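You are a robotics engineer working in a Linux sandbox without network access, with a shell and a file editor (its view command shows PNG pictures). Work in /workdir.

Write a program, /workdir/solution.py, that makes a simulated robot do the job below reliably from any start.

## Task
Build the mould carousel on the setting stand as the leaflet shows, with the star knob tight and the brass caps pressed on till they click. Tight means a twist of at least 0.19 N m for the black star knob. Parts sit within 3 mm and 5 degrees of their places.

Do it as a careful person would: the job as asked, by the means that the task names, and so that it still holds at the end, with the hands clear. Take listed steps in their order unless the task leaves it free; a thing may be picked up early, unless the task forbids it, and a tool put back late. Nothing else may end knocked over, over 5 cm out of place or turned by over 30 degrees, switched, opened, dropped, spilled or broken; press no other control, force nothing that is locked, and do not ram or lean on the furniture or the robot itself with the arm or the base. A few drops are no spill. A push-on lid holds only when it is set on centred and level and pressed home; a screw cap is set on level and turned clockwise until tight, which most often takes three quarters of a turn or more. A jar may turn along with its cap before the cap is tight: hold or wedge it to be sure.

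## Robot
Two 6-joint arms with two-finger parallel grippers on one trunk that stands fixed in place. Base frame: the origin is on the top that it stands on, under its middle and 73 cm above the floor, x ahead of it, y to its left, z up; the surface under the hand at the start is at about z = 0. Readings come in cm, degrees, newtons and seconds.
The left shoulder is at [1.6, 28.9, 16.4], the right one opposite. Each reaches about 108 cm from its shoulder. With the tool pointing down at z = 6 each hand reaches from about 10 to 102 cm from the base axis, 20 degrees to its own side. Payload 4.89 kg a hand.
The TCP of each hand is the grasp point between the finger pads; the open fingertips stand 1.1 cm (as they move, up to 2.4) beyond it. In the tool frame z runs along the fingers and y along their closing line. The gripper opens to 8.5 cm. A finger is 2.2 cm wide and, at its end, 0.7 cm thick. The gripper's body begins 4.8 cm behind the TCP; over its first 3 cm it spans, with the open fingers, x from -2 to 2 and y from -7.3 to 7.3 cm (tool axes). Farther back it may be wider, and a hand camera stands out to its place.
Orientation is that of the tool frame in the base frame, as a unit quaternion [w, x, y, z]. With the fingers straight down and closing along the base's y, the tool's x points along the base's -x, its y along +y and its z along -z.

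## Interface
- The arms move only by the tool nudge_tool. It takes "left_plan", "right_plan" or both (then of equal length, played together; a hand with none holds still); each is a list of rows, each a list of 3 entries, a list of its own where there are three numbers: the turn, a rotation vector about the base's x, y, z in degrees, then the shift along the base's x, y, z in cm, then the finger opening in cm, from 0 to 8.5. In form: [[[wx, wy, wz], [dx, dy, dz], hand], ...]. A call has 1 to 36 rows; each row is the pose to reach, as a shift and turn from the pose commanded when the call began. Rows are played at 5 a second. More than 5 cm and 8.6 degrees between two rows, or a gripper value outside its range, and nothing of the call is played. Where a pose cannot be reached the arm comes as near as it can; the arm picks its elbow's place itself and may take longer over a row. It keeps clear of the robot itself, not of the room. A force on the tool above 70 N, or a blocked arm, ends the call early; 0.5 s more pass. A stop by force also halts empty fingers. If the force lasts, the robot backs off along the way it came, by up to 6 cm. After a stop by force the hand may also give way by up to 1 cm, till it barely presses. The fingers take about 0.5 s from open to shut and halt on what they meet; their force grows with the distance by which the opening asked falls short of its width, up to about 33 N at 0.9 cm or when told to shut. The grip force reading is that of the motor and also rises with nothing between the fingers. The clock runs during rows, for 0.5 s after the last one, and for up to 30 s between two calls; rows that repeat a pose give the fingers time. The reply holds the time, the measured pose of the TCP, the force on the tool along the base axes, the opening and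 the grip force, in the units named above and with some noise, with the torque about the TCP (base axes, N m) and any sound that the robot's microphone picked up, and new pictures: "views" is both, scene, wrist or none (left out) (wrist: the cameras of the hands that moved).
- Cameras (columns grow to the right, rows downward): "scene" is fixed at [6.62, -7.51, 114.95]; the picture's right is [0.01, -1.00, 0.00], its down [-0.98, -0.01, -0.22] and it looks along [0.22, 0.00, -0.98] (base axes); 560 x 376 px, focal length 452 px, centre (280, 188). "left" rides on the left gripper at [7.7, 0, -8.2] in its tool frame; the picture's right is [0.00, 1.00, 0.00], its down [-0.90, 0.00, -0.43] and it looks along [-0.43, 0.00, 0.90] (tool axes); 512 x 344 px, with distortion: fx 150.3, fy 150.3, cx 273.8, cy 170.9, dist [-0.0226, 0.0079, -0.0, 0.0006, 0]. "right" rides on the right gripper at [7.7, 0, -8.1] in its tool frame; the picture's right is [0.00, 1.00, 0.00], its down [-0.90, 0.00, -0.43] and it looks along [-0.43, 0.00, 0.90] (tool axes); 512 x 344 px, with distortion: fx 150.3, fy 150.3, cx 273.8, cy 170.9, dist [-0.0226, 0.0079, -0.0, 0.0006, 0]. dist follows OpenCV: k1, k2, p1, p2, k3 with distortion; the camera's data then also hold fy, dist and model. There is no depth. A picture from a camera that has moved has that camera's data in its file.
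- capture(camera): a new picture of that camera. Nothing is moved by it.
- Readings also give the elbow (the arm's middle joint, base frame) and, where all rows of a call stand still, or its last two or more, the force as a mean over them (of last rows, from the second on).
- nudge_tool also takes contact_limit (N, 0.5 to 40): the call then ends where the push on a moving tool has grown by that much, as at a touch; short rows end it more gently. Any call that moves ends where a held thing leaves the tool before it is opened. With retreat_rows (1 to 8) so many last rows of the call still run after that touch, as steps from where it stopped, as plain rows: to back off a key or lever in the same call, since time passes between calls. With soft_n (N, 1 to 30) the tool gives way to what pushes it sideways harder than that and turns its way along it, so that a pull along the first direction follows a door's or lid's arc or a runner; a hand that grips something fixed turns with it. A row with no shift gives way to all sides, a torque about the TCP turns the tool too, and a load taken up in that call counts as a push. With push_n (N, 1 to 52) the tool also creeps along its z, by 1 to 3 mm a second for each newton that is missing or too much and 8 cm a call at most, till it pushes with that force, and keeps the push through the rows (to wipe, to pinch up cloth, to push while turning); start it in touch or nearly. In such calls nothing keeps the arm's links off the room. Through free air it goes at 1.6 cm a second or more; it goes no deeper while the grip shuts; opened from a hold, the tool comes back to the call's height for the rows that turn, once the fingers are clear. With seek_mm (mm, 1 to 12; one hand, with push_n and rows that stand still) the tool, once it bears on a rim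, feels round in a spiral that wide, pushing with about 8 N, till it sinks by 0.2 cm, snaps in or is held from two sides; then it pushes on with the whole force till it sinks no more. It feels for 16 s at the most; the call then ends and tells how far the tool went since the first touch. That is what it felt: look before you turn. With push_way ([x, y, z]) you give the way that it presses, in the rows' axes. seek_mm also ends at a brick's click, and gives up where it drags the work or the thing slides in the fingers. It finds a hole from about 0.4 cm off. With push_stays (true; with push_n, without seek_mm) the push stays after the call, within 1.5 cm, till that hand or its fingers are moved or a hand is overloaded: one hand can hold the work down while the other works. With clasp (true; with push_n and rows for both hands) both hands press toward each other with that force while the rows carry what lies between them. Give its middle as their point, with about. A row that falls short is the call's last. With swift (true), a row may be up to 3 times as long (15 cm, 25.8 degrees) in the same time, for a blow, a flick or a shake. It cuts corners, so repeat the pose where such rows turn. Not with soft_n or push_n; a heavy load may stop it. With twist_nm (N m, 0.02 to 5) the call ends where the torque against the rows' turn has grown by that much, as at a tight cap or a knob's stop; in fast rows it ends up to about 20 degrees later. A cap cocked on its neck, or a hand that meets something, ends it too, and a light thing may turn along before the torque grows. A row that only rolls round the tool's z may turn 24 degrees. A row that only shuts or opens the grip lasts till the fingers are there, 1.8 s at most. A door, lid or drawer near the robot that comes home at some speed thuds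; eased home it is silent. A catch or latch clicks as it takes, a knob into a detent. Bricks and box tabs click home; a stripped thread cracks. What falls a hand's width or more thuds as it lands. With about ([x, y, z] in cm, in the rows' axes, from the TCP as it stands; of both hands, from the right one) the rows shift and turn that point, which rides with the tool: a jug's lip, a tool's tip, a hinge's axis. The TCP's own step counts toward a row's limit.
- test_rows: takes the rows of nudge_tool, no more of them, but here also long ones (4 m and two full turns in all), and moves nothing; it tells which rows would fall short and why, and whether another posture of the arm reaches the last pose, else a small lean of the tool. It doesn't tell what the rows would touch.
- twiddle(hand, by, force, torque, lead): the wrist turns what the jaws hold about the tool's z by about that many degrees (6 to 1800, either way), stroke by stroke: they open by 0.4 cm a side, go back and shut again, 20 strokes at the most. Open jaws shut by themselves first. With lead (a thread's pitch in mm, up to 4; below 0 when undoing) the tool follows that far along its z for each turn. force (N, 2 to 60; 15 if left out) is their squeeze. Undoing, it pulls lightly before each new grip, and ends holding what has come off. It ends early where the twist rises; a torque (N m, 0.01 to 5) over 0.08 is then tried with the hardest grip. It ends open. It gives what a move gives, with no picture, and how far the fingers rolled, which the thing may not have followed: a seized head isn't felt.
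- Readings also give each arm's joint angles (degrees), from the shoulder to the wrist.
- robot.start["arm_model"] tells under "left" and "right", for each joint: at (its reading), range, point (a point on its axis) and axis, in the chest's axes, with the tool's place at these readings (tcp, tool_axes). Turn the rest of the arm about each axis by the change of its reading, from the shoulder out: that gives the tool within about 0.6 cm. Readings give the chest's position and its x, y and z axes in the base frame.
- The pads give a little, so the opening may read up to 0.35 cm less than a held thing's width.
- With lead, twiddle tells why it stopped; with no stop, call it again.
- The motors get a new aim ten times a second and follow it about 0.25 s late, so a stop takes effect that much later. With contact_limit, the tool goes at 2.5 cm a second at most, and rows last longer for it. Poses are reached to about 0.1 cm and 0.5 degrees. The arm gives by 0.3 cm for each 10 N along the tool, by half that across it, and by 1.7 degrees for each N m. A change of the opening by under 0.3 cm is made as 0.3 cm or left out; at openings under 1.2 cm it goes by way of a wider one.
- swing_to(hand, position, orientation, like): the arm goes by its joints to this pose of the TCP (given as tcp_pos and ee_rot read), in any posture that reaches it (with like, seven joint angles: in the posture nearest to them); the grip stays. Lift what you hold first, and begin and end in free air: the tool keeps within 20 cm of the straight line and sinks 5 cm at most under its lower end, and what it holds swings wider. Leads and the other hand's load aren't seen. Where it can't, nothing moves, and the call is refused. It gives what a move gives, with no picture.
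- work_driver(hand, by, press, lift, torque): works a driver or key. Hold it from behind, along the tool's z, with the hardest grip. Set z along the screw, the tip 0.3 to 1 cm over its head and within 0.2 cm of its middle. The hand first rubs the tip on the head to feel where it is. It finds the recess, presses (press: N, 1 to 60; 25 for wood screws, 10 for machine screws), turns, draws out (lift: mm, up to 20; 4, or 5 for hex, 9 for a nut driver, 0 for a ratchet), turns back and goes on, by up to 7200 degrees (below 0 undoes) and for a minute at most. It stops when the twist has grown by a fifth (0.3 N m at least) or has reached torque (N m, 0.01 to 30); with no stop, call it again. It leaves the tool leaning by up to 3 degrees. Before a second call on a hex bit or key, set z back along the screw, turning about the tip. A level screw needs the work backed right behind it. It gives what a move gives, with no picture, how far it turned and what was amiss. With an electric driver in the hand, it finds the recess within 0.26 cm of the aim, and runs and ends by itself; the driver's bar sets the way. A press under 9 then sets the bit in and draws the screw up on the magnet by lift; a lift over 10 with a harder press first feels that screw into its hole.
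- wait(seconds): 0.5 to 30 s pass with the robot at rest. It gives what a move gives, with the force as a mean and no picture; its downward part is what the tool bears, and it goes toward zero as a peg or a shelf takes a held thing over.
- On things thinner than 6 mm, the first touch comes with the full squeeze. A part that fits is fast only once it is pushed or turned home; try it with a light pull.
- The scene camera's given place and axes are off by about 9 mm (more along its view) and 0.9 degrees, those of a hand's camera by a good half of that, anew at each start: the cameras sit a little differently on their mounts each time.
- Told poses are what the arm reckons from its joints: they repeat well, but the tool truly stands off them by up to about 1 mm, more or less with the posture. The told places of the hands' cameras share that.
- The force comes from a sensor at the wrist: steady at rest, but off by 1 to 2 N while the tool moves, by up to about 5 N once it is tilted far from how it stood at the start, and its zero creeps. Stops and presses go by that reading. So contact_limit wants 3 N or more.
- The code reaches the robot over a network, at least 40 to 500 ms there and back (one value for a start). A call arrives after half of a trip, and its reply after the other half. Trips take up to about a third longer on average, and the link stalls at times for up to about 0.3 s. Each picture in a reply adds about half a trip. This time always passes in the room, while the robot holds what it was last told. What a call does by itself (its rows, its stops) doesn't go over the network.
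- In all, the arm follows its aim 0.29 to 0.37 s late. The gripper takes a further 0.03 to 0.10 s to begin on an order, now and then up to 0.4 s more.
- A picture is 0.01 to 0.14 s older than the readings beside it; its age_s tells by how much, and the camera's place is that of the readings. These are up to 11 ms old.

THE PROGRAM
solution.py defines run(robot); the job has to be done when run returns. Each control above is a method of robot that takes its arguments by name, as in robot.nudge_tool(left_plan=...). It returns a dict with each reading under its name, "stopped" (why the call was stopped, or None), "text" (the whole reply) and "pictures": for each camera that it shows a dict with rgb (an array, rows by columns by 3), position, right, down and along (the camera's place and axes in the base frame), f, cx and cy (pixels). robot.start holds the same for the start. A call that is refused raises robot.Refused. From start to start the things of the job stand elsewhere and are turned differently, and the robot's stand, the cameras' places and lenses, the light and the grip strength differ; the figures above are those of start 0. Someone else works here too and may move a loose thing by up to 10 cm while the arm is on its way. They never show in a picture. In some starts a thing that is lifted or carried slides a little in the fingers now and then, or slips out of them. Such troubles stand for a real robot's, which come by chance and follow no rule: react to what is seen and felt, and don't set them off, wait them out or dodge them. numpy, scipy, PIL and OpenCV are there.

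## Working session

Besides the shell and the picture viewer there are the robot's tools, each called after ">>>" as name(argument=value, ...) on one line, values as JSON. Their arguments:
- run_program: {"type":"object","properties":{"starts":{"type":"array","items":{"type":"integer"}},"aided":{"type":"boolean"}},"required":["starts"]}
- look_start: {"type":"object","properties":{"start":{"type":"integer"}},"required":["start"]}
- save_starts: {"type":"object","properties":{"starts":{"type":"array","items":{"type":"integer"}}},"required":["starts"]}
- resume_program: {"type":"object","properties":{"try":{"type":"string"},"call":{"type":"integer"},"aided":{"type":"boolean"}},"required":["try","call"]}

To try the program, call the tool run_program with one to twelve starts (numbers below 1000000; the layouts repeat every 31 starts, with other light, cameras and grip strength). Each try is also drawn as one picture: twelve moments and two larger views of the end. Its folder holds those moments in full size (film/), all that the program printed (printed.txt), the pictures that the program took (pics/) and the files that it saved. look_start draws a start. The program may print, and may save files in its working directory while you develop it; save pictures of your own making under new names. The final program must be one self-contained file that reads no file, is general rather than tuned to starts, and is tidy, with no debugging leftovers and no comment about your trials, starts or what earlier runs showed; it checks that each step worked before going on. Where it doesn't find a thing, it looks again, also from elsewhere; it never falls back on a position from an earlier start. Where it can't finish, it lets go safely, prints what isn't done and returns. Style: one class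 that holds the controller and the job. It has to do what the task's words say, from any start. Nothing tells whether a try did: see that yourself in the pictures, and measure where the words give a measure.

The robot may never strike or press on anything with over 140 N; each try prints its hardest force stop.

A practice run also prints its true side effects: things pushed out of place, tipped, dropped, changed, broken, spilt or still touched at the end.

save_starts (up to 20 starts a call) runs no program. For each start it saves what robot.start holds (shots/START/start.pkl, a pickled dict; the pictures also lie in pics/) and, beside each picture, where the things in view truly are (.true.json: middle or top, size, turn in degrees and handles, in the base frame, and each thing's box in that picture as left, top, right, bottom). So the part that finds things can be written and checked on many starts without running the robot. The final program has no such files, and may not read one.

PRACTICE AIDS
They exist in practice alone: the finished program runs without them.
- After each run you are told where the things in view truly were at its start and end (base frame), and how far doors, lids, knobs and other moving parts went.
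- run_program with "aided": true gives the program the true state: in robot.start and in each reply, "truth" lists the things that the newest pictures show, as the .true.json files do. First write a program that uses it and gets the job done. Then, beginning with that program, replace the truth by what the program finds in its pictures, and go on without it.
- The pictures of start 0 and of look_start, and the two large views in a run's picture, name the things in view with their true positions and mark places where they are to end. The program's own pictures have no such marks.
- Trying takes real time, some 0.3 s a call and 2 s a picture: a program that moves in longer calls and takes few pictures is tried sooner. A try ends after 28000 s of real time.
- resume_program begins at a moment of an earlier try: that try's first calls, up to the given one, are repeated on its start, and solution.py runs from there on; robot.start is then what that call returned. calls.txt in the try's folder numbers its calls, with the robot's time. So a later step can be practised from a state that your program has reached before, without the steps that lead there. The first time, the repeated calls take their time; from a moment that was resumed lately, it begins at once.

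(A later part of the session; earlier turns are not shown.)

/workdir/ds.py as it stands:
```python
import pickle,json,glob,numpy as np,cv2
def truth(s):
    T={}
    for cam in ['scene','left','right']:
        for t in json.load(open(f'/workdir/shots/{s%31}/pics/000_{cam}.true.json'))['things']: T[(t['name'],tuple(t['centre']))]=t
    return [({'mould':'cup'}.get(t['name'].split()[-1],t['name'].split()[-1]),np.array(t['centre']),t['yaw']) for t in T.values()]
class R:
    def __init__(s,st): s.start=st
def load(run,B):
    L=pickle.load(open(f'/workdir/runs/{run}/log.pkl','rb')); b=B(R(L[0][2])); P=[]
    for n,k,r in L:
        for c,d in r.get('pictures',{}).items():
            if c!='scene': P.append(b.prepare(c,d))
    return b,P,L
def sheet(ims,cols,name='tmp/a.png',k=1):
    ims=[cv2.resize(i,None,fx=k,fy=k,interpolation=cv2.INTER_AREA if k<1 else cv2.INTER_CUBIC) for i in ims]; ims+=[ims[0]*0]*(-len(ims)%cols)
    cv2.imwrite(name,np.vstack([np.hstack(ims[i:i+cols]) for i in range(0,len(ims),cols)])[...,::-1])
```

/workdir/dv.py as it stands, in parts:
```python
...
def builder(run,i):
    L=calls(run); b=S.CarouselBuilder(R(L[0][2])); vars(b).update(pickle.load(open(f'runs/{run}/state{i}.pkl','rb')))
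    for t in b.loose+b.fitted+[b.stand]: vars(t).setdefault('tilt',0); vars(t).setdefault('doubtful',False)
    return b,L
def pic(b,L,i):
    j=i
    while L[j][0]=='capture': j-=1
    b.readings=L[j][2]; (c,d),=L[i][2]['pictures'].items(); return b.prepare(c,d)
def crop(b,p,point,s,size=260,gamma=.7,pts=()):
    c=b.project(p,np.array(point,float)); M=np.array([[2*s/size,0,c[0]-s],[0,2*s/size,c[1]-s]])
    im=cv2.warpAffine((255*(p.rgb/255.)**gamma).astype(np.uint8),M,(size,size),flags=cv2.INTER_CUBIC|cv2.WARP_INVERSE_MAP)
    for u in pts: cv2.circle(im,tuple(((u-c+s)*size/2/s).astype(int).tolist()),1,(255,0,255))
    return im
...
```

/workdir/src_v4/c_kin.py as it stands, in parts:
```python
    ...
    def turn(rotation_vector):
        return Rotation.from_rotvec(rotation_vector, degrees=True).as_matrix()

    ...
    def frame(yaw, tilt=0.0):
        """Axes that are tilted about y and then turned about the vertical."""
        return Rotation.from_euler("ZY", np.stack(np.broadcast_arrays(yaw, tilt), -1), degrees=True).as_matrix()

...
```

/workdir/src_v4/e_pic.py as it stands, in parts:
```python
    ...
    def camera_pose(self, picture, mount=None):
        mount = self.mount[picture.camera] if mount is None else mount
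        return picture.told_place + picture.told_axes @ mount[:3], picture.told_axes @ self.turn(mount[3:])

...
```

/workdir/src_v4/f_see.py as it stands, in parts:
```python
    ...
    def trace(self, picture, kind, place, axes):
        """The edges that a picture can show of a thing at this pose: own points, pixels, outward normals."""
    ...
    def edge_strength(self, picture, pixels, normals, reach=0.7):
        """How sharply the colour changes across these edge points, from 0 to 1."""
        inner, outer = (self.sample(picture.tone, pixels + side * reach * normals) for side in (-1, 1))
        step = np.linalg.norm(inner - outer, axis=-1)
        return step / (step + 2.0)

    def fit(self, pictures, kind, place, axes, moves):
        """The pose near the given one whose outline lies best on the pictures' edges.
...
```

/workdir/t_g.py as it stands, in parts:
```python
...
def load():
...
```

>>> run_program(starts=[136,137,138,139,140,141,142,143,144,145])

```text
start 136: the program ran to its end; ended at 1719 s after 716 calls; force stops 0; side effects: none; picture: runs/041_start136/film.png
truly, at the start (base frame, cm): bronze thrust collar middle [23.7, 4.8, 0.5], turned 37.0 degrees; carousel plate middle [26.3, 25.7, 3.5], turned 98.0 degrees; red spacer sleeve middle [55.8, 32.7, 1.5], turned -61.0 degrees; clamp washer middle [42.0, 30.8, 0.4], turned 76.0 degrees; blue seat ring middle [29.4, -25.3, 0.5], turned 102.0 degrees; nylon cup mould middle [24.9, -12.6, 2.3], turned -60.0 degrees; blue seat ring middle [44.3, -16.2, 0.5], turned -103.0 degrees; nylon cup mould middle [14.6, -12.5, 2.3], turned 121.0 degrees; blue seat ring middle [32.7, -46.0, 0.5], turned -153.0 degrees; nylon cup mould middle [35.2, -15.1, 2.3], turned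 126.0 degrees; blue seat ring middle [43.8, -27.4, 0.5], turned 78.0 degrees; nylon cup mould middle [60.8, -28.4, 2.3], turned 8.0 degrees; blue seat ring middle [27.3, -35.3, 0.5], turned -4.0 degrees; nylon cup mould middle [41.5, -42.3, 2.3], turned 92.0 degrees; brass mould cap middle [37.0, -31.9, 0.7], turned -52.0 degrees; brass mould cap middle [22.0, -2.7, 0.7], turned 87.0 degrees
truly, at the end (base frame, cm): carousel plate middle [35.7, -1.0, 8.5], turned 55.0 degrees; blue seat ring middle [37.7, 5.3, 6.1], turned 117.0 degrees; nylon cup mould middle [37.9, -7.2, 8.8], turned -45.0 degrees; blue seat ring middle [42.3, -0.9, 6.1], turned -72.0 degrees; nylon cup mould middle [42.3, -0.9, 8.8], turned -165.0 degrees; blue seat ring middle [30.4, -4.9, 6.1], turned -93.0 degrees; nylon cup mould middle [30.4, -4.9, 8.8], turned -150.0 degrees; blue seat ring middle [37.9, -7.3, 6.1], turned 145.0 degrees; nylon cup mould middle [37.7, 5.3, 8.8], turned 23.0 degrees; blue seat ring middle [30.3, 2.8, 6.1], turned 20.0 degrees; nylon cup mould middle [30.3, 2.8, 8.8], turned 107.0 degrees; brass mould cap middle [37.8, -7.2, 11.8], turned -29.0 degrees; brass mould cap middle [30.4, -4.9, 11.8], turned 142.0 degrees; brass mould cap middle [30.3, 2.8, 11.8], turned -49.0 degrees; brass mould cap middle [42.3, -0.9, 11.8], turned -82.0 degrees; brass mould cap middle [37.7, 5.3, 11.8], turned -25.0 degrees
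The carousel is built: the knob is tight and all five caps are pressed on.

start 137: the program ran to its end; ended at 1976 s after 894 calls; force stops 0; side effects: none; picture: runs/041_start137/film.png
truly, at the start (base frame, cm): bronze thrust collar middle [48.1, 14.0, 0.5], turned 27.0 degrees; carousel plate middle [21.5, 10.3, 3.5], turned -85.0 degrees; red spacer sleeve middle [38.8, 24.3, 1.5], turned -124.0 degrees; clamp washer middle [38.5, -25.9, 0.4], turned 83.0 degrees; blue seat ring middle [10.3, -15.4, 0.5], turned 73.0 degrees; nylon cup mould middle [33.8, -5.3, 2.3], turned 104.0 degrees; blue seat ring middle [3.3, -58.1, 0.5], turned -56.0 degrees; nylon cup mould middle [28.4, -61.2, 2.3], turned -91.0 degrees; blue seat ring middle [24.0, -30.2, 0.5], turned 68.0 degrees; nylon cup mould middle [26.1, -45.9, 2.3], turned -9.0 degrees; blue seat ring middle [6.3, -28.8, 0.5], turned 104.0 degrees; nylon cup mould middle [32.0, -25.3, 2.3], turned -13.0 degrees; blue seat ring middle [35.9, -55.1, 0.5], turned -38.0 degrees; nylon cup mould middle [52.2, -56.7, 2.3], turned 94.0 degrees; brass mould cap middle [23.5, -4.3, 0.7], turned 164.0 degrees; brass mould cap middle [37.5, 1.0, 0.7], turned 56.0 degrees
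truly, at the end (base frame, cm): carousel plate middle [30.7, -16.0, 8.5], turned -162.0 degrees; red spacer sleeve middle [30.7, -16.0, 10.1], turned -139.0 degrees; clamp washer middle [30.7, -16.0, 12.0], turned 145.0 degrees; blue seat ring middle [32.7, -22.3, 6.1], turned 96.0 degrees; nylon cup mould middle [37.4, -16.0, 8.8], turned 107.0 degrees; blue seat ring middle [32.8, -9.7, 6.1], turned -168.0 degrees; nylon cup mould middle [25.4, -19.9, 8.8], turned -140.0 degrees; blue seat ring middle [25.4, -12.1, 6.1], turned -42.0 degrees; nylon cup mould middle [25.4, -12.1, 8.8], turned 6.0 degrees; blue seat ring middle [37.4, -16.0, 6.1], turned -29.0 degrees; nylon cup mould middle [32.7, -22.3, 8.8], turned 19.0 degrees; blue seat ring middle [25.4, -19.9, 6.1], turned 21.0 degrees; nylon cup mould middle [32.8, -9.8, 8.8], turned 172.0 degrees; brass mould cap middle [25.4, -19.9, 11.8], turned -128.0 degrees; brass mould cap middle [25.4, -12.1, 11.8], turned 35.0 degrees; brass mould cap middle [32.8, -22.3, 11.8], turned 74.0 degrees
The carousel is built: the knob is tight and all five caps are pressed on.

start 138: the program ran to its end; ended at 1561 s after 717 calls; force stops 0; side effects: none; picture: runs/041_start138/film.png
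truly, at the start (base frame, cm): bronze thrust collar middle [35.5, 22.8, 0.5], turned -26.0 degrees; carousel plate middle [18.4, 16.9, 3.5], turned -156.0 degrees; red spacer sleeve middle [44.3, -6.6, 1.5], turned -120.0 degrees; clamp washer middle [59.8, 27.9, 0.4], turned 138.0 degrees; blue seat ring middle [50.1, -25.0, 0.5], turned 180.0 degrees; nylon cup mould middle [33.2, -34.8, 2.3], turned -157.0 degrees; blue seat ring middle [15.3, -18.4, 0.5], turned 52.0 degrees; nylon cup mould middle [38.3, -46.6, 2.3], turned 42.0 degrees; blue seat ring middle [24.7, -30.5, 0.5], turned -142.0 degrees; nylon cup mould middle [41.7, -30.0, 2.3], turned -108.0 degrees; blue seat ring middle [21.4, -43.7, 0.5], turned -110.0 degrees; nylon cup mould middle [49.8, -34.1, 2.3], turned -104.0 degrees; blue seat ring middle [29.5, -21.0, 0.5], turned 13.0 degrees; nylon cup mould middle [49.8, -43.6, 2.3], turned -37.0 degrees; brass mould cap middle [39.6, -37.9, 0.7], turned 63.0 degrees; brass mould cap middle [61.5, -26.8, 0.7], turned 123.0 degrees
truly, at the end (base frame, cm): carousel plate middle [35.7, -1.0, 8.5], turned 127.0 degrees; red spacer sleeve middle [35.7, -1.0, 10.1], turned -60.0 degrees; clamp washer middle [35.7, -1.0, 12.0], turned -174.0 degrees; blue seat ring middle [42.3, -0.9, 6.1], turned -165.0 degrees; nylon cup mould middle [37.8, -7.3, 8.8], turned -142.0 degrees; blue seat ring middle [30.3, 2.8, 6.1], turned 84.0 degrees; nylon cup mould middle [30.4, -4.9, 8.8], turned 9.0 degrees; blue seat ring middle [37.6, 5.3, 6.1], turned -106.0 degrees; nylon cup mould middle [42.3, -0.9, 8.8], turned -78.0 degrees; blue seat ring middle [30.4, -5.0, 6.1], turned 59.0 degrees; nylon cup mould middle [37.6, 5.3, 8.8], turned -134.0 degrees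; blue seat ring middle [37.8, -7.2, 6.1], turned 67.0 degrees; nylon cup mould middle [30.3, 2.8, 8.8], turned -30.0 degrees; brass mould cap middle [42.3, -0.9, 11.8], turned 86.0 degrees; brass mould cap middle [30.3, 2.8, 11.8], turned 63.0 degrees; brass mould cap middle [30.4, -4.9, 11.8], turned 141.0 degrees
The carousel is built: the knob is tight and all five caps are pressed on.

start 139: the program ran to its end; ended at 701 s after 267 calls; force stops 0; side effects: none; picture: runs/041_start139/film.png
truly, at the start (base frame, cm): bronze thrust collar middle [48.1, 4.2, 0.5], turned -66.0 degrees; carousel plate middle [28.6, -4.6, 3.5], turned 137.0 degrees; red spacer sleeve middle [50.0, 11.2, 1.5], turned 31.0 degrees; clamp washer middle [33.4, 14.6, 0.4], turned 87.0 degrees; blue seat ring middle [47.7, -45.6, 0.5], turned -4.0 degrees; nylon cup mould middle [39.0, -58.6, 2.3], turned 68.0 degrees; blue seat ring middle [34.4, -68.5, 0.5], turned -92.0 degrees; nylon cup mould middle [12.1, -58.8, 2.3], turned 66.0 degrees; blue seat ring middle [38.1, -36.6, 0.5], turned 171.0 degrees; nylon cup mould middle [31.3, -59.6, 2.3], turned 100.0 degrees; blue seat ring middle [19.2, -67.3, 0.5], turned 138.0 degrees; nylon cup mould middle [23.1, -50.2, 2.3], turned 175.0 degrees; blue seat ring middle [12.4, -26.3, 0.5], turned 102.0 degrees; nylon cup mould middle [55.7, -63.3, 2.3], turned 149.0 degrees; brass mould cap middle [26.1, -24.8, 0.7], turned 65.0 degrees; brass mould cap middle [37.1, -44.3, 0.7], turned 54.0 degrees
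truly, at the end (base frame, cm): carousel plate middle [35.7, -21.0, 8.5], turned 127.0 degrees; clamp washer middle [35.7, -21.0, 12.0], turned 11.0 degrees; blue seat ring middle [47.7, -45.6, 0.5], turned -4.0 degrees; nylon cup mould middle [39.0, -58.6, 2.3], turned 68.0 degrees; blue seat ring middle [34.4, -68.5, 0.5], turned -92.0 degrees; nylon cup mould middle [12.1, -58.8, 2.3], turned 66.0 degrees; blue seat ring middle [38.1, -36.6, 0.5], turned 171.0 degrees; nylon cup mould middle [31.3, -59.6, 2.3], turned 100.0 degrees; blue seat ring middle [19.2, -67.3, 0.5], turned 138.0 degrees; nylon cup mould middle [23.1, -50.2, 2.3], turned 175.0 degrees; blue seat ring middle [12.4, -26.3, 0.5], turned 102.0 degrees; nylon cup mould middle [55.7, -63.3, 2.3], turned 149.0 degrees; brass mould cap middle [17.0, -17.1, 0.7], turned 90.0 degrees; brass mould cap middle [37.1, -44.3, 0.7], turned 54.0 degrees; brass mould cap middle [49.7, -15.9, 0.7], turned 12.0 degrees; brass mould cap middle [47.1, -55.5, 0.7], turned -1.0 degrees
Stopped: no loose knob is to be seen. Not fitted: 1 x knob, 5 x ring, 5 x cup, 5 x cap

start 140: the program ran to its end; ended at 1516 s after 660 calls; force stops 0; side effects: none; picture: runs/041_start140/film.png
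truly, at the start (base frame, cm): bronze thrust collar middle [42.6, -8.3, 0.5], turned -8.0 degrees; carousel plate middle [34.2, 16.6, 3.5], turned 160.0 degrees; red spacer sleeve middle [49.1, 34.3, 1.5], turned -40.0 degrees; clamp washer middle [39.0, 34.0, 0.4], turned 73.0 degrees; blue seat ring middle [23.2, -34.7, 0.5], turned 60.0 degrees; nylon cup mould middle [30.7, -14.5, 2.3], turned -90.0 degrees; blue seat ring middle [16.2, -16.3, 0.5], turned -170.0 degrees; nylon cup mould middle [19.6, -44.1, 2.3], turned 175.0 degrees; blue seat ring middle [25.0, -22.8, 0.5], turned 65.0 degrees; nylon cup mould middle [32.9, -36.3, 2.3], turned 92.0 degrees; blue seat ring middle [49.1, -30.4, 0.5], turned -130.0 degrees; nylon cup mould middle [37.4, -28.8, 2.3], turned -36.0 degrees; blue seat ring middle [48.2, -39.9, 0.5], turned 91.0 degrees; nylon cup mould middle [40.8, -36.7, 2.3], turned -94.0 degrees; brass mould cap middle [32.4, -21.6, 0.7], turned 49.0 degrees; brass mould cap middle [59.5, -34.8, 0.7], turned -145.0 degrees
truly, at the end (base frame, cm): carousel plate middle [30.7, -0.9, 8.5], turned 125.0 degrees; red spacer sleeve middle [30.7, -1.0, 10.1], turned -39.0 degrees; clamp washer middle [30.7, -1.0, 12.0], turned 29.0 degrees; blue seat ring middle [25.4, 3.0, 6.1], turned 133.0 degrees; nylon cup mould middle [32.6, -7.3, 8.8], turned -90.0 degrees; blue seat ring middle [25.3, -4.8, 6.1], turned -60.0 degrees; nylon cup mould middle [25.3, -4.8, 8.8], turned 3.0 degrees; blue seat ring middle [32.9, 5.3, 6.1], turned 57.0 degrees; nylon cup mould middle [32.8, 5.3, 8.8], turned 73.0 degrees; nylon cup mould middle [37.3, -1.0, 8.8], turned -3.0 degrees; blue seat ring middle [32.6, -7.2, 6.1], turned 140.0 degrees; nylon cup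 mould middle [25.4, 3.0, 8.8], turned -85.0 degrees; brass mould cap middle [37.3, -1.0, 11.8], turned 68.0 degrees; brass mould cap middle [32.6, -7.3, 11.8], turned -75.0 degrees; brass mould cap middle [25.3, -4.7, 11.8], turned 2.0 degrees; brass mould cap middle [32.8, 5.3, 11.8], turned -65.0 degrees
The carousel is built: the knob is tight and all five caps are pressed on.

start 141: the program ran to its end; ended at 1778 s after 733 calls; force stops 0; side effects: none; picture: runs/041_start141/film.png
truly, at the start (base frame, cm): bronze thrust collar middle [45.0, 31.5, 0.5], turned -154.0 degrees; carousel plate middle [28.9, 26.3, 3.5], turned 97.0 degrees; red spacer sleeve middle [44.4, 10.4, 1.5], turned 43.0 degrees; clamp washer middle [59.7, 38.4, 0.4], turned -94.0 degrees; blue seat ring middle [34.1, -28.6, 0.5], turned -107.0 degrees; nylon cup mould middle [43.3, -24.7, 2.3], turned -11.0 degrees; blue seat ring middle [23.7, -21.2, 0.5], turned 115.0 degrees; nylon cup mould middle [54.1, -26.6, 2.3], turned -177.0 degrees; blue seat ring middle [25.9, -8.5, 0.5], turned -115.0 degrees; nylon cup mould middle [19.7, -35.8, 2.3], turned 141.0 degrees; blue seat ring middle [33.1, -18.9, 0.5], turned 47.0 degrees; nylon cup mould middle [46.2, -7.5, 2.3], turned 0.0 degrees; blue seat ring middle [52.7, -33.2, 0.5], turned 92.0 degrees; nylon cup mould middle [37.9, -44.8, 2.3], turned 93.0 degrees; brass mould cap middle [64.8, -25.7, 0.7], turned 171.0 degrees; brass mould cap middle [43.0, -17.3, 0.7], turned -25.0 degrees
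truly, at the end (base frame, cm): carousel plate middle [35.7, -1.0, 8.5], turned 52.0 degrees; red spacer sleeve middle [35.7, -1.0, 10.1], turned 109.0 degrees; clamp washer middle [35.7, -1.0, 12.0], turned -133.0 degrees; blue seat ring middle [37.6, -7.3, 6.1], turned -79.0 degrees; nylon cup mould middle [42.3, -1.2, 8.8], turned 25.0 degrees; blue seat ring middle [30.3, -4.8, 6.1], turned -161.0 degrees; nylon cup mould middle [37.6, -7.4, 8.8], turned -103.0 degrees; blue seat ring middle [30.5, 3.0, 6.1], turned 132.0 degrees; nylon cup mould middle [30.3, -4.8, 8.8], turned -174.0 degrees; blue seat ring middle [42.3, -1.2, 6.1], turned 59.0 degrees; nylon cup mould middle [38.0, 5.2, 8.8], turned -30.0 degrees; blue seat ring middle [38.0, 5.2, 6.1], turned 112.0 degrees; nylon cup mould middle [30.5, 3.0, 8.8], turned 116.0 degrees; brass mould cap middle [37.9, 5.2, 11.8], turned 150.0 degrees; brass mould cap middle [37.6, -7.3, 11.8], turned 24.0 degrees; brass mould cap middle [42.3, -1.2, 11.8], turned -142.0 degrees
The carousel is built: the knob is tight and all five caps are pressed on.

start 142: the program ran to its end; ended at 1950 s after 811 calls; force stops 0; side effects: none; picture: runs/041_start142/film.png
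truly, at the start (base frame, cm): bronze thrust collar middle [47.6, -2.4, 0.5], turned -116.0 degrees; carousel plate middle [32.5, 4.1, 3.5], turned -92.0 degrees; red spacer sleeve middle [47.2, -9.5, 1.5], turned 25.0 degrees; clamp washer middle [45.8, 16.0, 0.4], turned -93.0 degrees; blue seat ring middle [24.1, -26.7, 0.5], turned -74.0 degrees; nylon cup mould middle [39.5, -10.8, 2.3], turned -112.0 degrees; blue seat ring middle [27.8, -66.7, 0.5], turned 127.0 degrees; nylon cup mould middle [29.3, -46.8, 2.3], turned -51.0 degrees; blue seat ring middle [48.6, -30.0, 0.5], turned -8.0 degrees; nylon cup mould middle [11.3, -54.1, 2.3], turned -51.0 degrees; blue seat ring middle [20.2, -48.7, 0.5], turned -160.0 degrees; nylon cup mould middle [46.8, -53.9, 2.3], turned -130.0 degrees; blue seat ring middle [65.0, -58.5, 0.5], turned 173.0 degrees; nylon cup mould middle [41.2, -65.0, 2.3], turned -6.0 degrees; brass mould cap middle [20.1, -16.5, 0.7], turned -12.0 degrees; brass mould cap middle [47.4, -45.5, 0.7], turned 51.0 degrees
truly, at the end (base frame, cm): carousel plate middle [35.7, -21.0, 8.5], turned -90.0 degrees; red spacer sleeve middle [35.7, -20.9, 10.1], turned -1.0 degrees; clamp washer middle [35.7, -21.0, 12.0], turned 152.0 degrees; blue seat ring middle [30.3, -17.1, 6.1], turned -112.0 degrees; nylon cup mould middle [30.3, -24.9, 8.8], turned -175.0 degrees; blue seat ring middle [30.3, -24.9, 6.1], turned -151.0 degrees; nylon cup mould middle [30.4, -17.1, 8.8], turned -22.0 degrees; blue seat ring middle [37.8, -14.8, 6.1], turned -89.0 degrees; nylon cup mould middle [37.7, -27.3, 8.8], turned 113.0 degrees; blue seat ring middle [37.7, -27.3, 6.1], turned -56.0 degrees; nylon cup mould middle [42.3, -21.0, 8.8], turned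 -86.0 degrees; blue seat ring middle [42.3, -21.0, 6.1], turned -113.0 degrees; nylon cup mould middle [37.7, -14.7, 8.8], turned 114.0 degrees; brass mould cap middle [37.7, -14.7, 11.8], turned -52.0 degrees; brass mould cap middle [30.3, -24.8, 11.8], turned 79.0 degrees; brass mould cap middle [37.7, -27.3, 11.8], turned 100.0 degrees
The carousel is built: the knob is tight and all five caps are pressed on.

start 143: the program ran to its end; ended at 1883 s after 791 calls; force stops 0; side effects: none; picture: runs/041_start143/film.png
truly, at the start (base frame, cm): bronze thrust collar middle [36.6, 2.3, 0.5], turned 5.0 degrees; carousel plate middle [19.1, 10.4, 3.5], turned 7.0 degrees; red spacer sleeve middle [43.3, -2.4, 1.5], turned -171.0 degrees; clamp washer middle [50.7, 21.2, 0.4], turned -65.0 degrees; blue seat ring middle [22.1, -8.1, 0.5], turned -36.0 degrees; nylon cup mould middle [20.8, -41.1, 2.3], turned -97.0 degrees; blue seat ring middle [22.0, -19.7, 0.5], turned 92.0 degrees; nylon cup mould middle [28.9, -34.8, 2.3], turned 138.0 degrees; blue seat ring middle [38.6, -45.7, 0.5], turned -60.0 degrees; blue seat ring middle [53.1, -57.9, 0.5], turned -153.0 degrees; nylon cup mould middle [44.9, -20.1, 2.3], turned -68.0 degrees; blue seat ring middle [26.8, -58.7, 0.5], turned 117.0 degrees; nylon cup mould middle [36.4, -22.7, 2.3], turned -104.0 degrees; brass mould cap middle [46.5, -40.2, 0.7], turned 25.0 degrees; brass mould cap middle [44.0, -29.1, 0.7], turned -18.0 degrees; brass mould cap middle [28.1, -21.8, 0.7], turned 125.0 degrees
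truly, at the end (base frame, cm): carousel plate middle [35.7, -11.0, 8.5], turned -91.0 degrees; red spacer sleeve middle [35.7, -11.0, 10.1], turned 57.0 degrees; clamp washer middle [35.7, -11.0, 12.0], turned -77.0 degrees; blue seat ring middle [37.8, -4.7, 6.1], turned 26.0 degrees; nylon cup mould middle [37.8, -4.7, 8.8], turned -24.0 degrees; blue seat ring middle [42.3, -11.0, 6.1], turned 105.0 degrees; nylon cup mould middle [30.3, -14.8, 8.8], turned 175.0 degrees; blue seat ring middle [37.7, -17.2, 6.1], turned 37.0 degrees; nylon cup mould middle [30.4, -7.1, 8.8], turned -130.0 degrees; blue seat ring middle [30.4, -7.1, 6.1], turned 163.0 degrees; nylon cup mould middle [37.7, -17.3, 8.8], turned -76.0 degrees; blue seat ring middle [30.3, -14.8, 6.1], turned 161.0 degrees; nylon cup mould middle [42.3, -11.0, 8.8], turned -103.0 degrees; brass mould cap middle [42.3, -11.0, 11.8], turned 66.0 degrees; brass mould cap middle [37.7, -17.3, 11.8], turned 52.0 degrees; brass mould cap middle [30.3, -14.8, 11.8], turned 139.0 degrees
The carousel is built: the knob is tight and all five caps are pressed on.

start 144: the program ran to its end; ended at 1525 s after 613 calls; force stops 0; side effects: none; picture: runs/041_start144/film.png
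truly, at the start (base frame, cm): bronze thrust collar middle [58.4, -4.5, 0.5], turned 99.0 degrees; carousel plate middle [29.0, -14.5, 3.5], turned -93.0 degrees; red spacer sleeve middle [50.0, -15.9, 1.5], turned -84.0 degrees; clamp washer middle [42.4, -15.6, 0.4], turned -84.0 degrees; blue seat ring middle [45.4, -57.5, 0.5], turned 101.0 degrees; nylon cup mould middle [19.4, -63.6, 2.3], turned -19.0 degrees; blue seat ring middle [29.0, -29.7, 0.5], turned 95.0 degrees; nylon cup mould middle [19.6, -44.9, 2.3], turned -149.0 degrees; blue seat ring middle [60.2, -76.2, 0.5], turned 50.0 degrees; nylon cup mould middle [27.8, -61.5, 2.3], turned -19.0 degrees; blue seat ring middle [40.6, -72.5, 0.5], turned -68.0 degrees; nylon cup mould middle [28.6, -72.8, 2.3], turned 156.0 degrees; blue seat ring middle [13.2, -73.5, 0.5], turned -90.0 degrees; nylon cup mould middle [31.8, -81.9, 2.3], turned -136.0 degrees; brass mould cap middle [36.5, -31.2, 0.7], turned 153.0 degrees; brass mould cap middle [41.0, -79.6, 0.7], turned 139.0 degrees
truly, at the end (base frame, cm): bronze thrust collar middle [35.7, -41.0, 4.5], turned 24.0 degrees; carousel plate middle [35.7, -41.0, 8.5], turned -162.0 degrees; red spacer sleeve middle [35.8, -41.0, 10.1], turned -121.0 degrees; clamp washer middle [35.8, -41.0, 12.0], turned -121.0 degrees; blue seat ring middle [37.8, -34.8, 6.1], turned 78.0 degrees; nylon cup mould middle [37.8, -34.7, 8.8], turned 108.0 degrees; blue seat ring middle [30.4, -44.9, 6.1], turned 60.0 degrees; nylon cup mould middle [30.4, -44.9, 8.8], turned -169.0 degrees; nylon cup mould middle [30.4, -37.1, 8.8], turned -112.0 degrees; nylon cup mould middle [37.8, -47.3, 8.8], turned -169.0 degrees; blue seat ring middle [30.4, -37.1,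 6.1], turned -5.0 degrees; nylon cup mould middle [42.4, -41.0, 8.8], turned -81.0 degrees; brass mould cap middle [37.7, -47.3, 11.8], turned -170.0 degrees; brass mould cap middle [42.3, -41.0, 11.8], turned 172.0 degrees; brass mould cap middle [37.8, -34.7, 11.8], turned -4.0 degrees; brass mould cap middle [30.4, -37.1, 11.8], turned -99.0 degrees
The carousel is built: the knob is tight and all five caps are pressed on.

start 145: the program ran to its end; ended at 1808 s after 728 calls; force stops 0; side effects: none; picture: runs/041_start145/film.png
truly, at the start (base frame, cm): bronze thrust collar middle [51.0, 26.4, 0.5], turned 88.0 degrees; carousel plate middle [24.7, 14.7, 3.5], turned 178.0 degrees; red spacer sleeve middle [44.3, -13.4, 1.5], turned -61.0 degrees; clamp washer middle [55.3, 19.4, 0.4], turned -177.0 degrees; blue seat ring middle [36.5, -30.6, 0.5], turned 126.0 degrees; nylon cup mould middle [31.7, -43.2, 2.3], turned -91.0 degrees; blue seat ring middle [44.8, -22.6, 0.5], turned 98.0 degrees; nylon cup mould middle [15.6, -51.3, 2.3], turned 178.0 degrees; blue seat ring middle [48.1, -42.8, 0.5], turned 38.0 degrees; nylon cup mould middle [40.0, -40.3, 2.3], turned -74.0 degrees; blue seat ring middle [16.8, -23.3, 0.5], turned -168.0 degrees; nylon cup mould middle [24.7, -28.1, 2.3], turned -100.0 degrees; blue seat ring middle [19.0, -41.0, 0.5], turned -93.0 degrees; nylon cup mould middle [28.0, -35.7, 2.3], turned -65.0 degrees; brass mould cap middle [43.6, -5.4, 0.7], turned 59.0 degrees; brass mould cap middle [35.1, -3.2, 0.7], turned 28.0 degrees
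truly, at the end (base frame, cm): carousel plate middle [35.7, -11.0, 8.5], turned 126.0 degrees; red spacer sleeve middle [35.8, -11.0, 10.1], turned 62.0 degrees; clamp washer middle [35.7, -11.0, 12.0], turned 141.0 degrees; blue seat ring middle [37.7, -17.3, 6.1], turned -164.0 degrees; nylon cup mould middle [42.4, -11.0, 8.8], turned -70.0 degrees; blue seat ring middle [42.4, -11.1, 6.1], turned 39.0 degrees; nylon cup mould middle [30.4, -14.9, 8.8], turned -57.0 degrees; blue seat ring middle [30.4, -14.8, 6.1], turned 62.0 degrees; nylon cup mould middle [37.8, -4.8, 8.8], turned -91.0 degrees; blue seat ring middle [37.8, -4.7, 6.1], turned 144.0 degrees; nylon cup mould middle [37.7, -17.3, 8.8], turned -94.0 degrees; blue seat ring middle [30.4, -7.1, 6.1], turned 58.0 degrees; nylon cup mould middle [30.4, -7.1, 8.8], turned 139.0 degrees; brass mould cap middle [37.7, -17.3, 11.8], turned 134.0 degrees; brass mould cap middle [42.3, -11.0, 11.8], turned 71.0 degrees; brass mould cap middle [37.8, -4.7, 11.8], turned -114.0 degrees
The carousel is built: the knob is tight and all five caps are pressed on.
```

```bash
cd /workdir && python3 sm.py 041 | grep -v PRINT | cut -c1-200; python3 lg.py 041_start139 n 150:270 | cut -c1-170 | tail -50
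```

```text
041_start136 step 20 calls 716 seeks 4 slips plate#157:0.3 knob#216:0.4 cup#427:0.6 
  step0: #43 DROP; #68 STAGED collar r0 z16;
  step1: #137 DROP;
  step9: #368 DROP;
  step13: #461 STAGED cup r12 z15;
  step14: #490 shove 25,-1,0; #506 shove 26,-5,0; #527 STAGED cup r14 z14; #542 DROP;
  step19: #679 STAGED cap r11 z15;
041_start137 step 20 calls 894 seeks 3 slips 
  step5: #267 STAGED ring r13 z14;
  step6: #304 STAGED ring r12 z12; #330 ring moved;*
  step7: #421 something stands where ring was to be put down;
  step8: #458 no loose ring; #467 shove 34,-26,0; #496 STAGED ring r14 z12;
  step12: #607 STAGED cup r26 z12;
  step14: #723 STAGED cup r13 z14;
  step17: #823 STAGED cap r14 z11;
041_start138 step 20 calls 717 seeks 3 slips 
  step3: #141 STAGED washer r14 z16;
  step7: #304 STAGED ring r10 z15;
  step13: #467 STAGED cup r8 z15;
  step14: #552 STAGED cup r7 z15;
041_start139 step 4 calls 267 seeks 0 slips collar#76:0.4 plate#102:0.3 
  step0: #54 DROP;
  step2: #117 DROP;*
  step4: #187 knob moved; #197 DROP; #207 no loose knob;*******
041_start140 step 20 calls 660 seeks 3 slips 
  step9: #301 STAGED ring r24 z12;
  step11: #357 STAGED cup r14 z14;
  step13: #416 DROP;
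  step14: #446 shove 27,-11,0; #468 DROP;
  step16: #566 DROP;
041_start141 step 20 calls 733 seeks 1 slips 
  step6: #278 STAGED ring r13 z14;
  step7: #316 STAGED ring r27 z12;
  step9: #371 STAGED ring r13 z9;
  step13: #458 STAGED cup r19 z15;
  step14: #535 SHORT; #550 STAGED cup r24 z12;
041_start142 step 20 calls 811 seeks 5 slips knob#299:1.0 cup#553:0.4 
  step1: #95 DROP;
  step2: #143 STAGED sleeve r0 z16;
  step3: #186 DROP;* #221 washer does not keep its place; #224 washer moved;* #241 fingers did not close on washer; #247 washer moved;* #263 DROP;
  step6: #397 DROP;
  step11: #525 STAGED cup r16 z14;
  step18: #727 STAGED cap r16 z13;
  step19: #778 STAGED cap r17 z12;
041_start143 step 20 calls 791 seeks 1 slips cup#612:0.3 
  step1: #98 sleeve moved; #111 DROP;
  step4: #194 DROP; #230 knob does not keep its place;
  step7: #369 STAGED ring r8 z15; #392 DROP;
  step9: #474 STAGED ring r19 z12;
  step11: #530 STAGED cup r15 z11;
  step18: #741 STAGED cap r14 z14;
041_start144 step 20 calls 613 seeks 2 slips 
  step0: #57 STAGED collar r9 z17;
  step7: #300 STAGED ring r22 z11;
  step11: #393 STAGED cup r16 z14;
  step12: #437 STAGED cup r13 z15;
041_start145 step 20 calls 728 seeks 4 slips 
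  step0: #65 STAGED collar r14 z13;
  step3: #196 STAGED washer r13 z16;
  step6: #330 STAGED ring r8 z15;
  step11: #481 STAGED cup r12 z15;
  step15: #585 STAGED cap r20 z8;
  step18: #664 STAGED cap r11 z15;
  n slip sleeve 0.05 [-0.07  0.    3.41] 0.01
  n down [ 0.12 -0.03  3.32]
  n down [ 0.15 -0.01  0.05]
  n seen sleeve right
  s 3 ('washer', None) 166
  n slip washer -0.02 [0.05 0.   2.47] -0.02
  n down [0.11 0.   0.23]
  n down [ 0.13 -0.    0.02]
  n seen washer right
  s 4 ('knob', None) 185
  n SETBACK the knob is not where it was seen
197 478s l nudg 4 {} [ 45.33 -31.77   8.99] [ 0.1  0.5 -0.2] [-0.06  0.01 -0.02] 3.03 head pan, tilt: [-31.7, 60.6]  4 : the held thing left the tool
  n SETBACK the knob did not come up with the hand
  n examined knob [ 48.12 -32.82   0.  ] -13.2 0 0 3 [1.23 1.11 1.08]
  n SETBACK no loose knob is to be seen
  n examined knob [ 48.13 -32.84   0.  ] -12.86 0 0 3 [1.22 1.09 1.09]
  n SETBACK no loose knob is to be seen
  n examined knob [ 48.13 -32.82   0.  ] -12.77 0 0 3 [1.26 1.09 1.14]
  n SETBACK no loose knob is to be seen
  n examined knob [ 48.12 -32.83   0.  ] -13.56 0 1 3 [1.3  1.08 1.05]
  n SETBACK no loose knob is to be seen
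  n examined knob [ 48.07 -32.86   0.  ] -13.99 0 1 3 [1.23 1.11 0.99]
  n SETBACK no loose knob is to be seen
  n examined knob [ 48.16 -32.88   0.  ] -11.04 0 1 3 [1.32 1.17 1.07]
  n SETBACK no loose knob is to be seen
  n examined knob [ 48.06 -32.85   0.  ] -15.31 0 0 3 [1.24 1.04 1.06]
  n SETBACK no loose knob is to be seen
  n examined knob [ 48.1  -32.83   0.  ] -12.32 0 0 3 [1.21 1.12 1.01]
  n SETBACK no loose knob is to be seen
```

View /workdir/runs/041_start139/film.png

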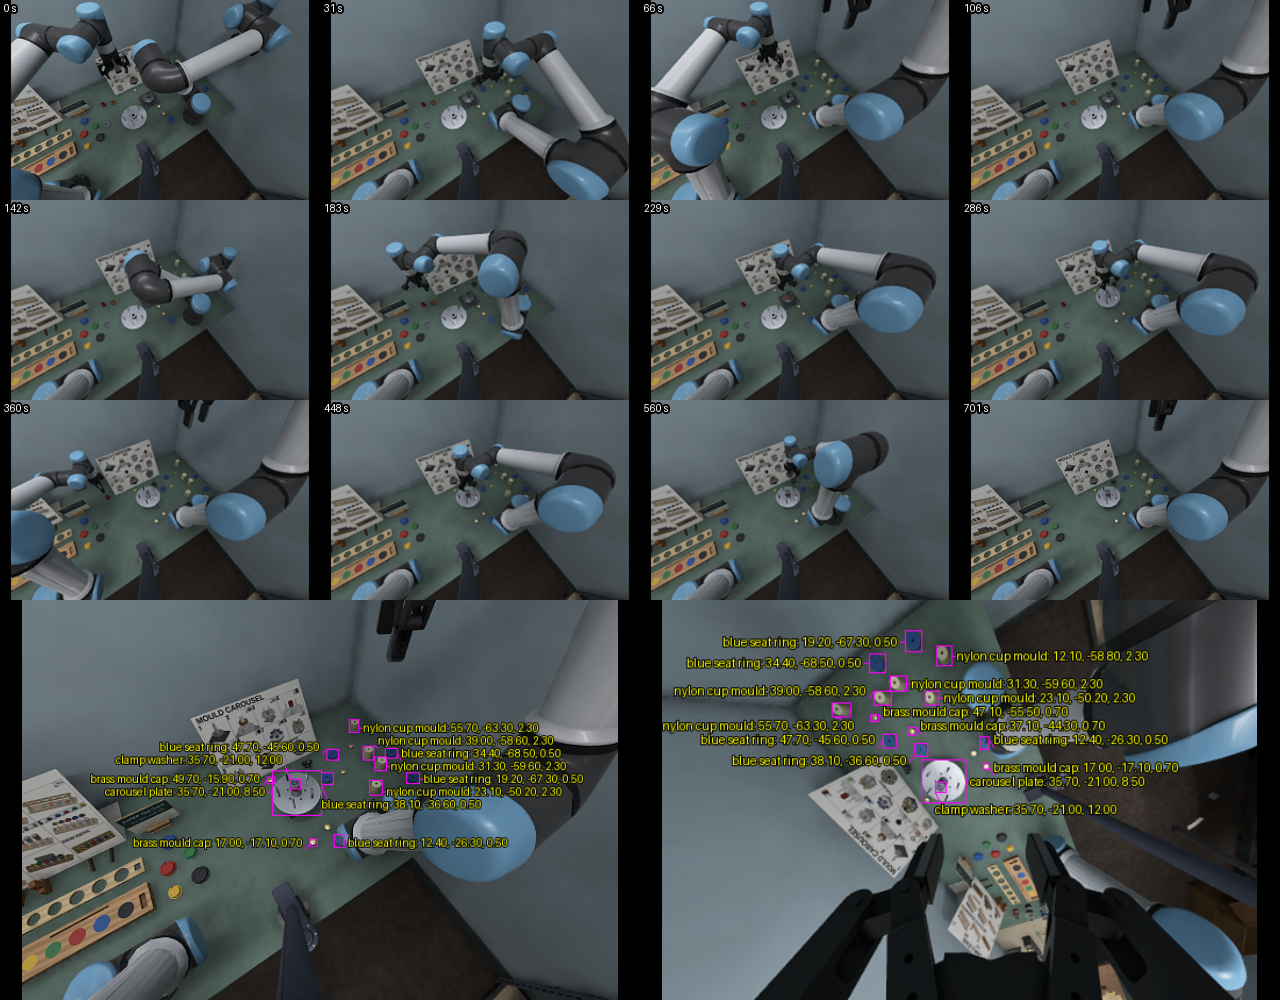

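```bash
cd /workdir && cat > tmp/q.py <<'EOF'
import sys; sys.path.insert(0,'/workdir')
from dv import *
b,L=builder('041_start139',4)
idx=[i for i in range(186,216) if L[i][0]=='capture']
print(idx)
ims=[]
for i in idx[:10]:
    p=pic(b,L,i); ims.append(crop(b,p,[48,-32.8,1.5],45,gamma=.5))
while len(ims)%5: ims.append(0*ims[0])
cv2.imwrite('tmp/a.png',np.vstack([np.hstack(ims[k:k+5]) for k in range(0,len(ims),5)])[...,::-1])
EOF
python3 tmp/q.py
```

```text
[187, 191, 196, 201, 203, 205, 207, 209, 211, 213, 215]
```

View /workdir/tmp/a.png

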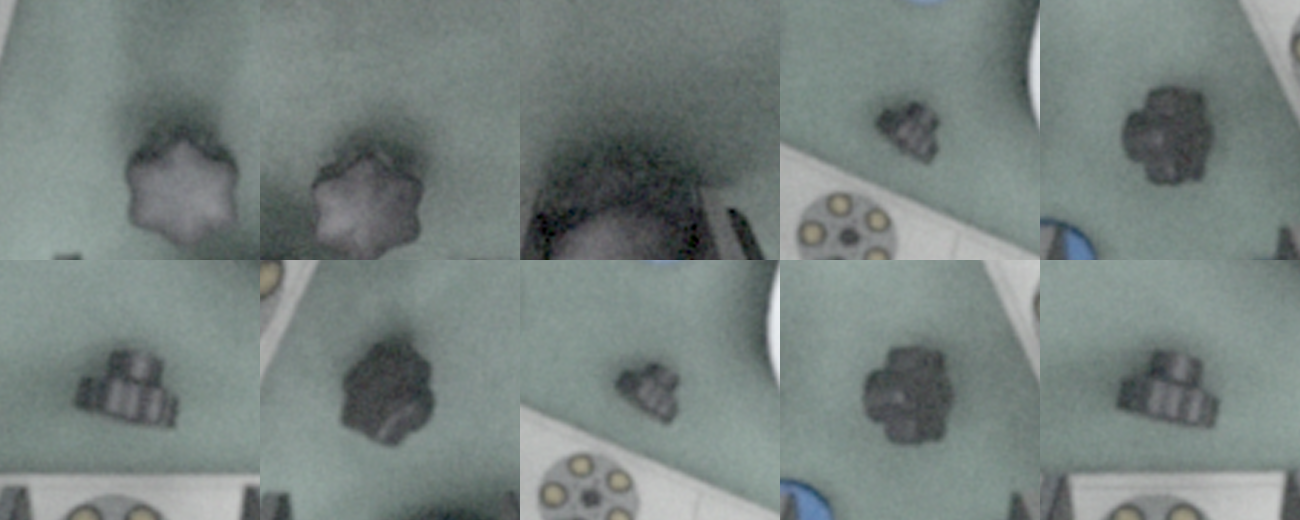

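```bash
cd /workdir && cat > tmp/q.py <<'EOF'
import sys; sys.path.insert(0,'/workdir')
from dv import *
b,L=builder('041_start139',4)
ps=[pic(b,L,i) for i in (201,203,205,207)]
for p in ps: print(b.camera_pose(p)[0])
res=[]
for tilt in (50,60,65,70,75,80,90):
  best=None
  for yaw in range(0,360,30):
    for spin in (0,30):
      ax=b.frame(yaw,tilt)@b.turn(spin*S.UP); z=1.3*np.sin(np.radians(tilt)) if tilt<80 else 2.0
      place=np.array([48.1,-32.8,z])-1.6*ax[:,2]*[1,1,0]
      lever=1.6*ax[:,2]
      place,ax=b.fit(ps,'knob',place,ax,[[1,0,0,0,0,0],[0,1,0,0,0,0],[*np.cross(lever,np.radians(20)*S.UP),0,0,20]])
      sc=sum(b.edge_strength(p,e.pixels,e.normals).mean() for p in ps for e in [b.trace(p,'knob',place,ax)])
      if best is None or sc>best[0]: best=(sc,place,ax,spin,yaw)
  print(tilt,best[0],best[1],best[3],best[4],np.degrees(np.arctan2(best[2][1,2],best[2][0,2]))); res.append(best)
best=max(res,key=lambda r:r[0]); _,place,ax,_,_=best
for k in range(3):
    place,ax=b.fit(ps,'knob',place,ax,[[0,0,.3,0,0,0],[0,0,0,*(8*np.cross(S.UP,ax[:,2]))],[0,0,0,*(15*ax[:,2])]])
    place,ax=b.fit(ps,'knob',place,ax,[[.3,0,0,0,0,0],[0,.3,0,0,0,0],[0,0,0,0,0,5]])
    print(place,np.degrees(np.arccos(ax[2,2])),ax[2],sum(b.edge_strength(p,e.pixels,e.normals).mean() for p in ps for e in [b.trace(p,'knob',place,ax)]))
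cv2.imwrite('tmp/a.png',np.hstack([crop(b,p,[48,-32.8,1.5],30,gamma=.5,size=320,pts=b.trace(p,'knob',place,ax).pixels) for p in ps])[...,::-1])
EOF
python3 tmp/q.py; grep -l 'knob' runs/*/printed.txt | head -3; python3 - <<'EOF'
import pickle,glob,numpy as np
np.set_printoptions(precision=2,suppress=True)
for f in sorted(glob.glob('/workdir/runs/0[234]*/log.pkl')):
    import os
    if os.path.getmtime(f)<0: continue
    try: L=pickle.load(open(f,'rb'))
    except Exception: continue
    for n,k,r in L:
        if n=='note' and k[0]=='examined' and k[1]=='knob' and '041_start139' not in f: print(f[14:27],*k[2:])
EOF
```

```text
[ 38.33 -35.88  28.96]
[ 51.59 -25.45  19.54]
[ 39.72 -33.13  19.61]
[ 52.24 -39.5   19.61]
50 1.43326 [ 46.57 -32.47   1.  ] 0 0 -13.260718749999999
60 1.5740529 [ 46.36 -32.39   1.13] 0 0 -14.67690625
65 1.4669898 [ 46.27 -32.36   1.18] 0 330 -15.38740625000003
70 1.3585049 [ 46.33 -32.37   1.22] 0 330 -16.728781250000033
75 1.2634633 [ 46.21 -32.37   1.26] 30 330 -12.937625000000029
80 1.1310514 [ 45.93 -32.35   2.  ] 0 330 -13.026843750000035
90 1.130534 [ 49.22 -31.6    2.  ] 30 210 -139.0731875
[ 46.36 -32.42   1.07] 57.45021895821535 [-0.84 -0.02  0.54] 1.5823401
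[ 46.38 -32.42   1.07] 57.0667227328108 [-0.84 -0.04  0.54] 1.5822375
[ 46.38 -32.41   1.06] 56.92278224335776 [-0.84 -0.04  0.55] 1.582654
runs/021_start21/printed.txt
runs/023_start24/printed.txt
runs/023_start25/printed.txt
021_start19/l [60.21 22.55  0.  ] -29.099953125 0 3 3 [2.29 1.23 1.24]
021_start19/l [ 49.7  -19.44   2.  ] 130.56422812500003 90 3 3 [0.96 1.33 0.98]
021_start19/l [ 56.   -42.71   2.  ] 155.421353125 90 3 3 [1.08 1.37 1.09]
021_start19/l [ 51.44 -41.26   2.  ] -16.378278125 90 2 3 [1.13 1.41 1.13]
021_start19/l [ 52.98 -45.73   2.  ] 17.020471875 90 2 3 [1.2  1.32 1.06]
021_start19/l [ 57.38 -44.13   2.  ] -161.88914687500002 90 3 3 [1.15 1.36 1.01]
021_start19/l [ 55.73 -45.7    0.  ] 11.477859375 0 3 3 [2.25 1.2  1.05]
021_start21/l [36.35  0.73  2.  ] 96.937159375 90 3 3 [1.21 1.35 0.99]
021_start21/l [27.18 30.65  3.2 ] -4.899515624999999 180 2 3 [0.85 0.86 0.97]
021_start21/l [27.07 31.04  3.2 ] 9.010406249999999 180 2 3 [0.9  0.89 1.02]
021_start21/l [35.92  0.39  2.  ] 88.71959687500001 90 3 3 [1.17 1.23 0.95]
028_start74/l [26.84 41.15  0.  ] 11.606156250000003 0 0 3 [1.02 0.92 0.97]
028_start74/l [31.85 10.18  0.  ] -23.00071875 0 3 3 [2.39 1.2  0.96]
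030_start88/l [ 36.73 -28.12   0.  ] 29.402812499999992 0 3 3 [2.08 1.07 0.87]
032_start117/ [ 33.06 -20.91   0.  ] -10.912500000000001 0 3 3 [2.41 1.35 0.97]
041_start143/ [52.26 23.48  3.2 ] -10.510218750000002 180 3 3 [1.24 1.3  1.84]
041_start143/ [44.19 17.39  2.  ] 178.835540625 90 3 3 [1.26 1.32 1.05]
041_start143/ [44.31 17.33  0.  ] 29.999999999999996 0 3 3 [2.28 1.24 1.03]
```

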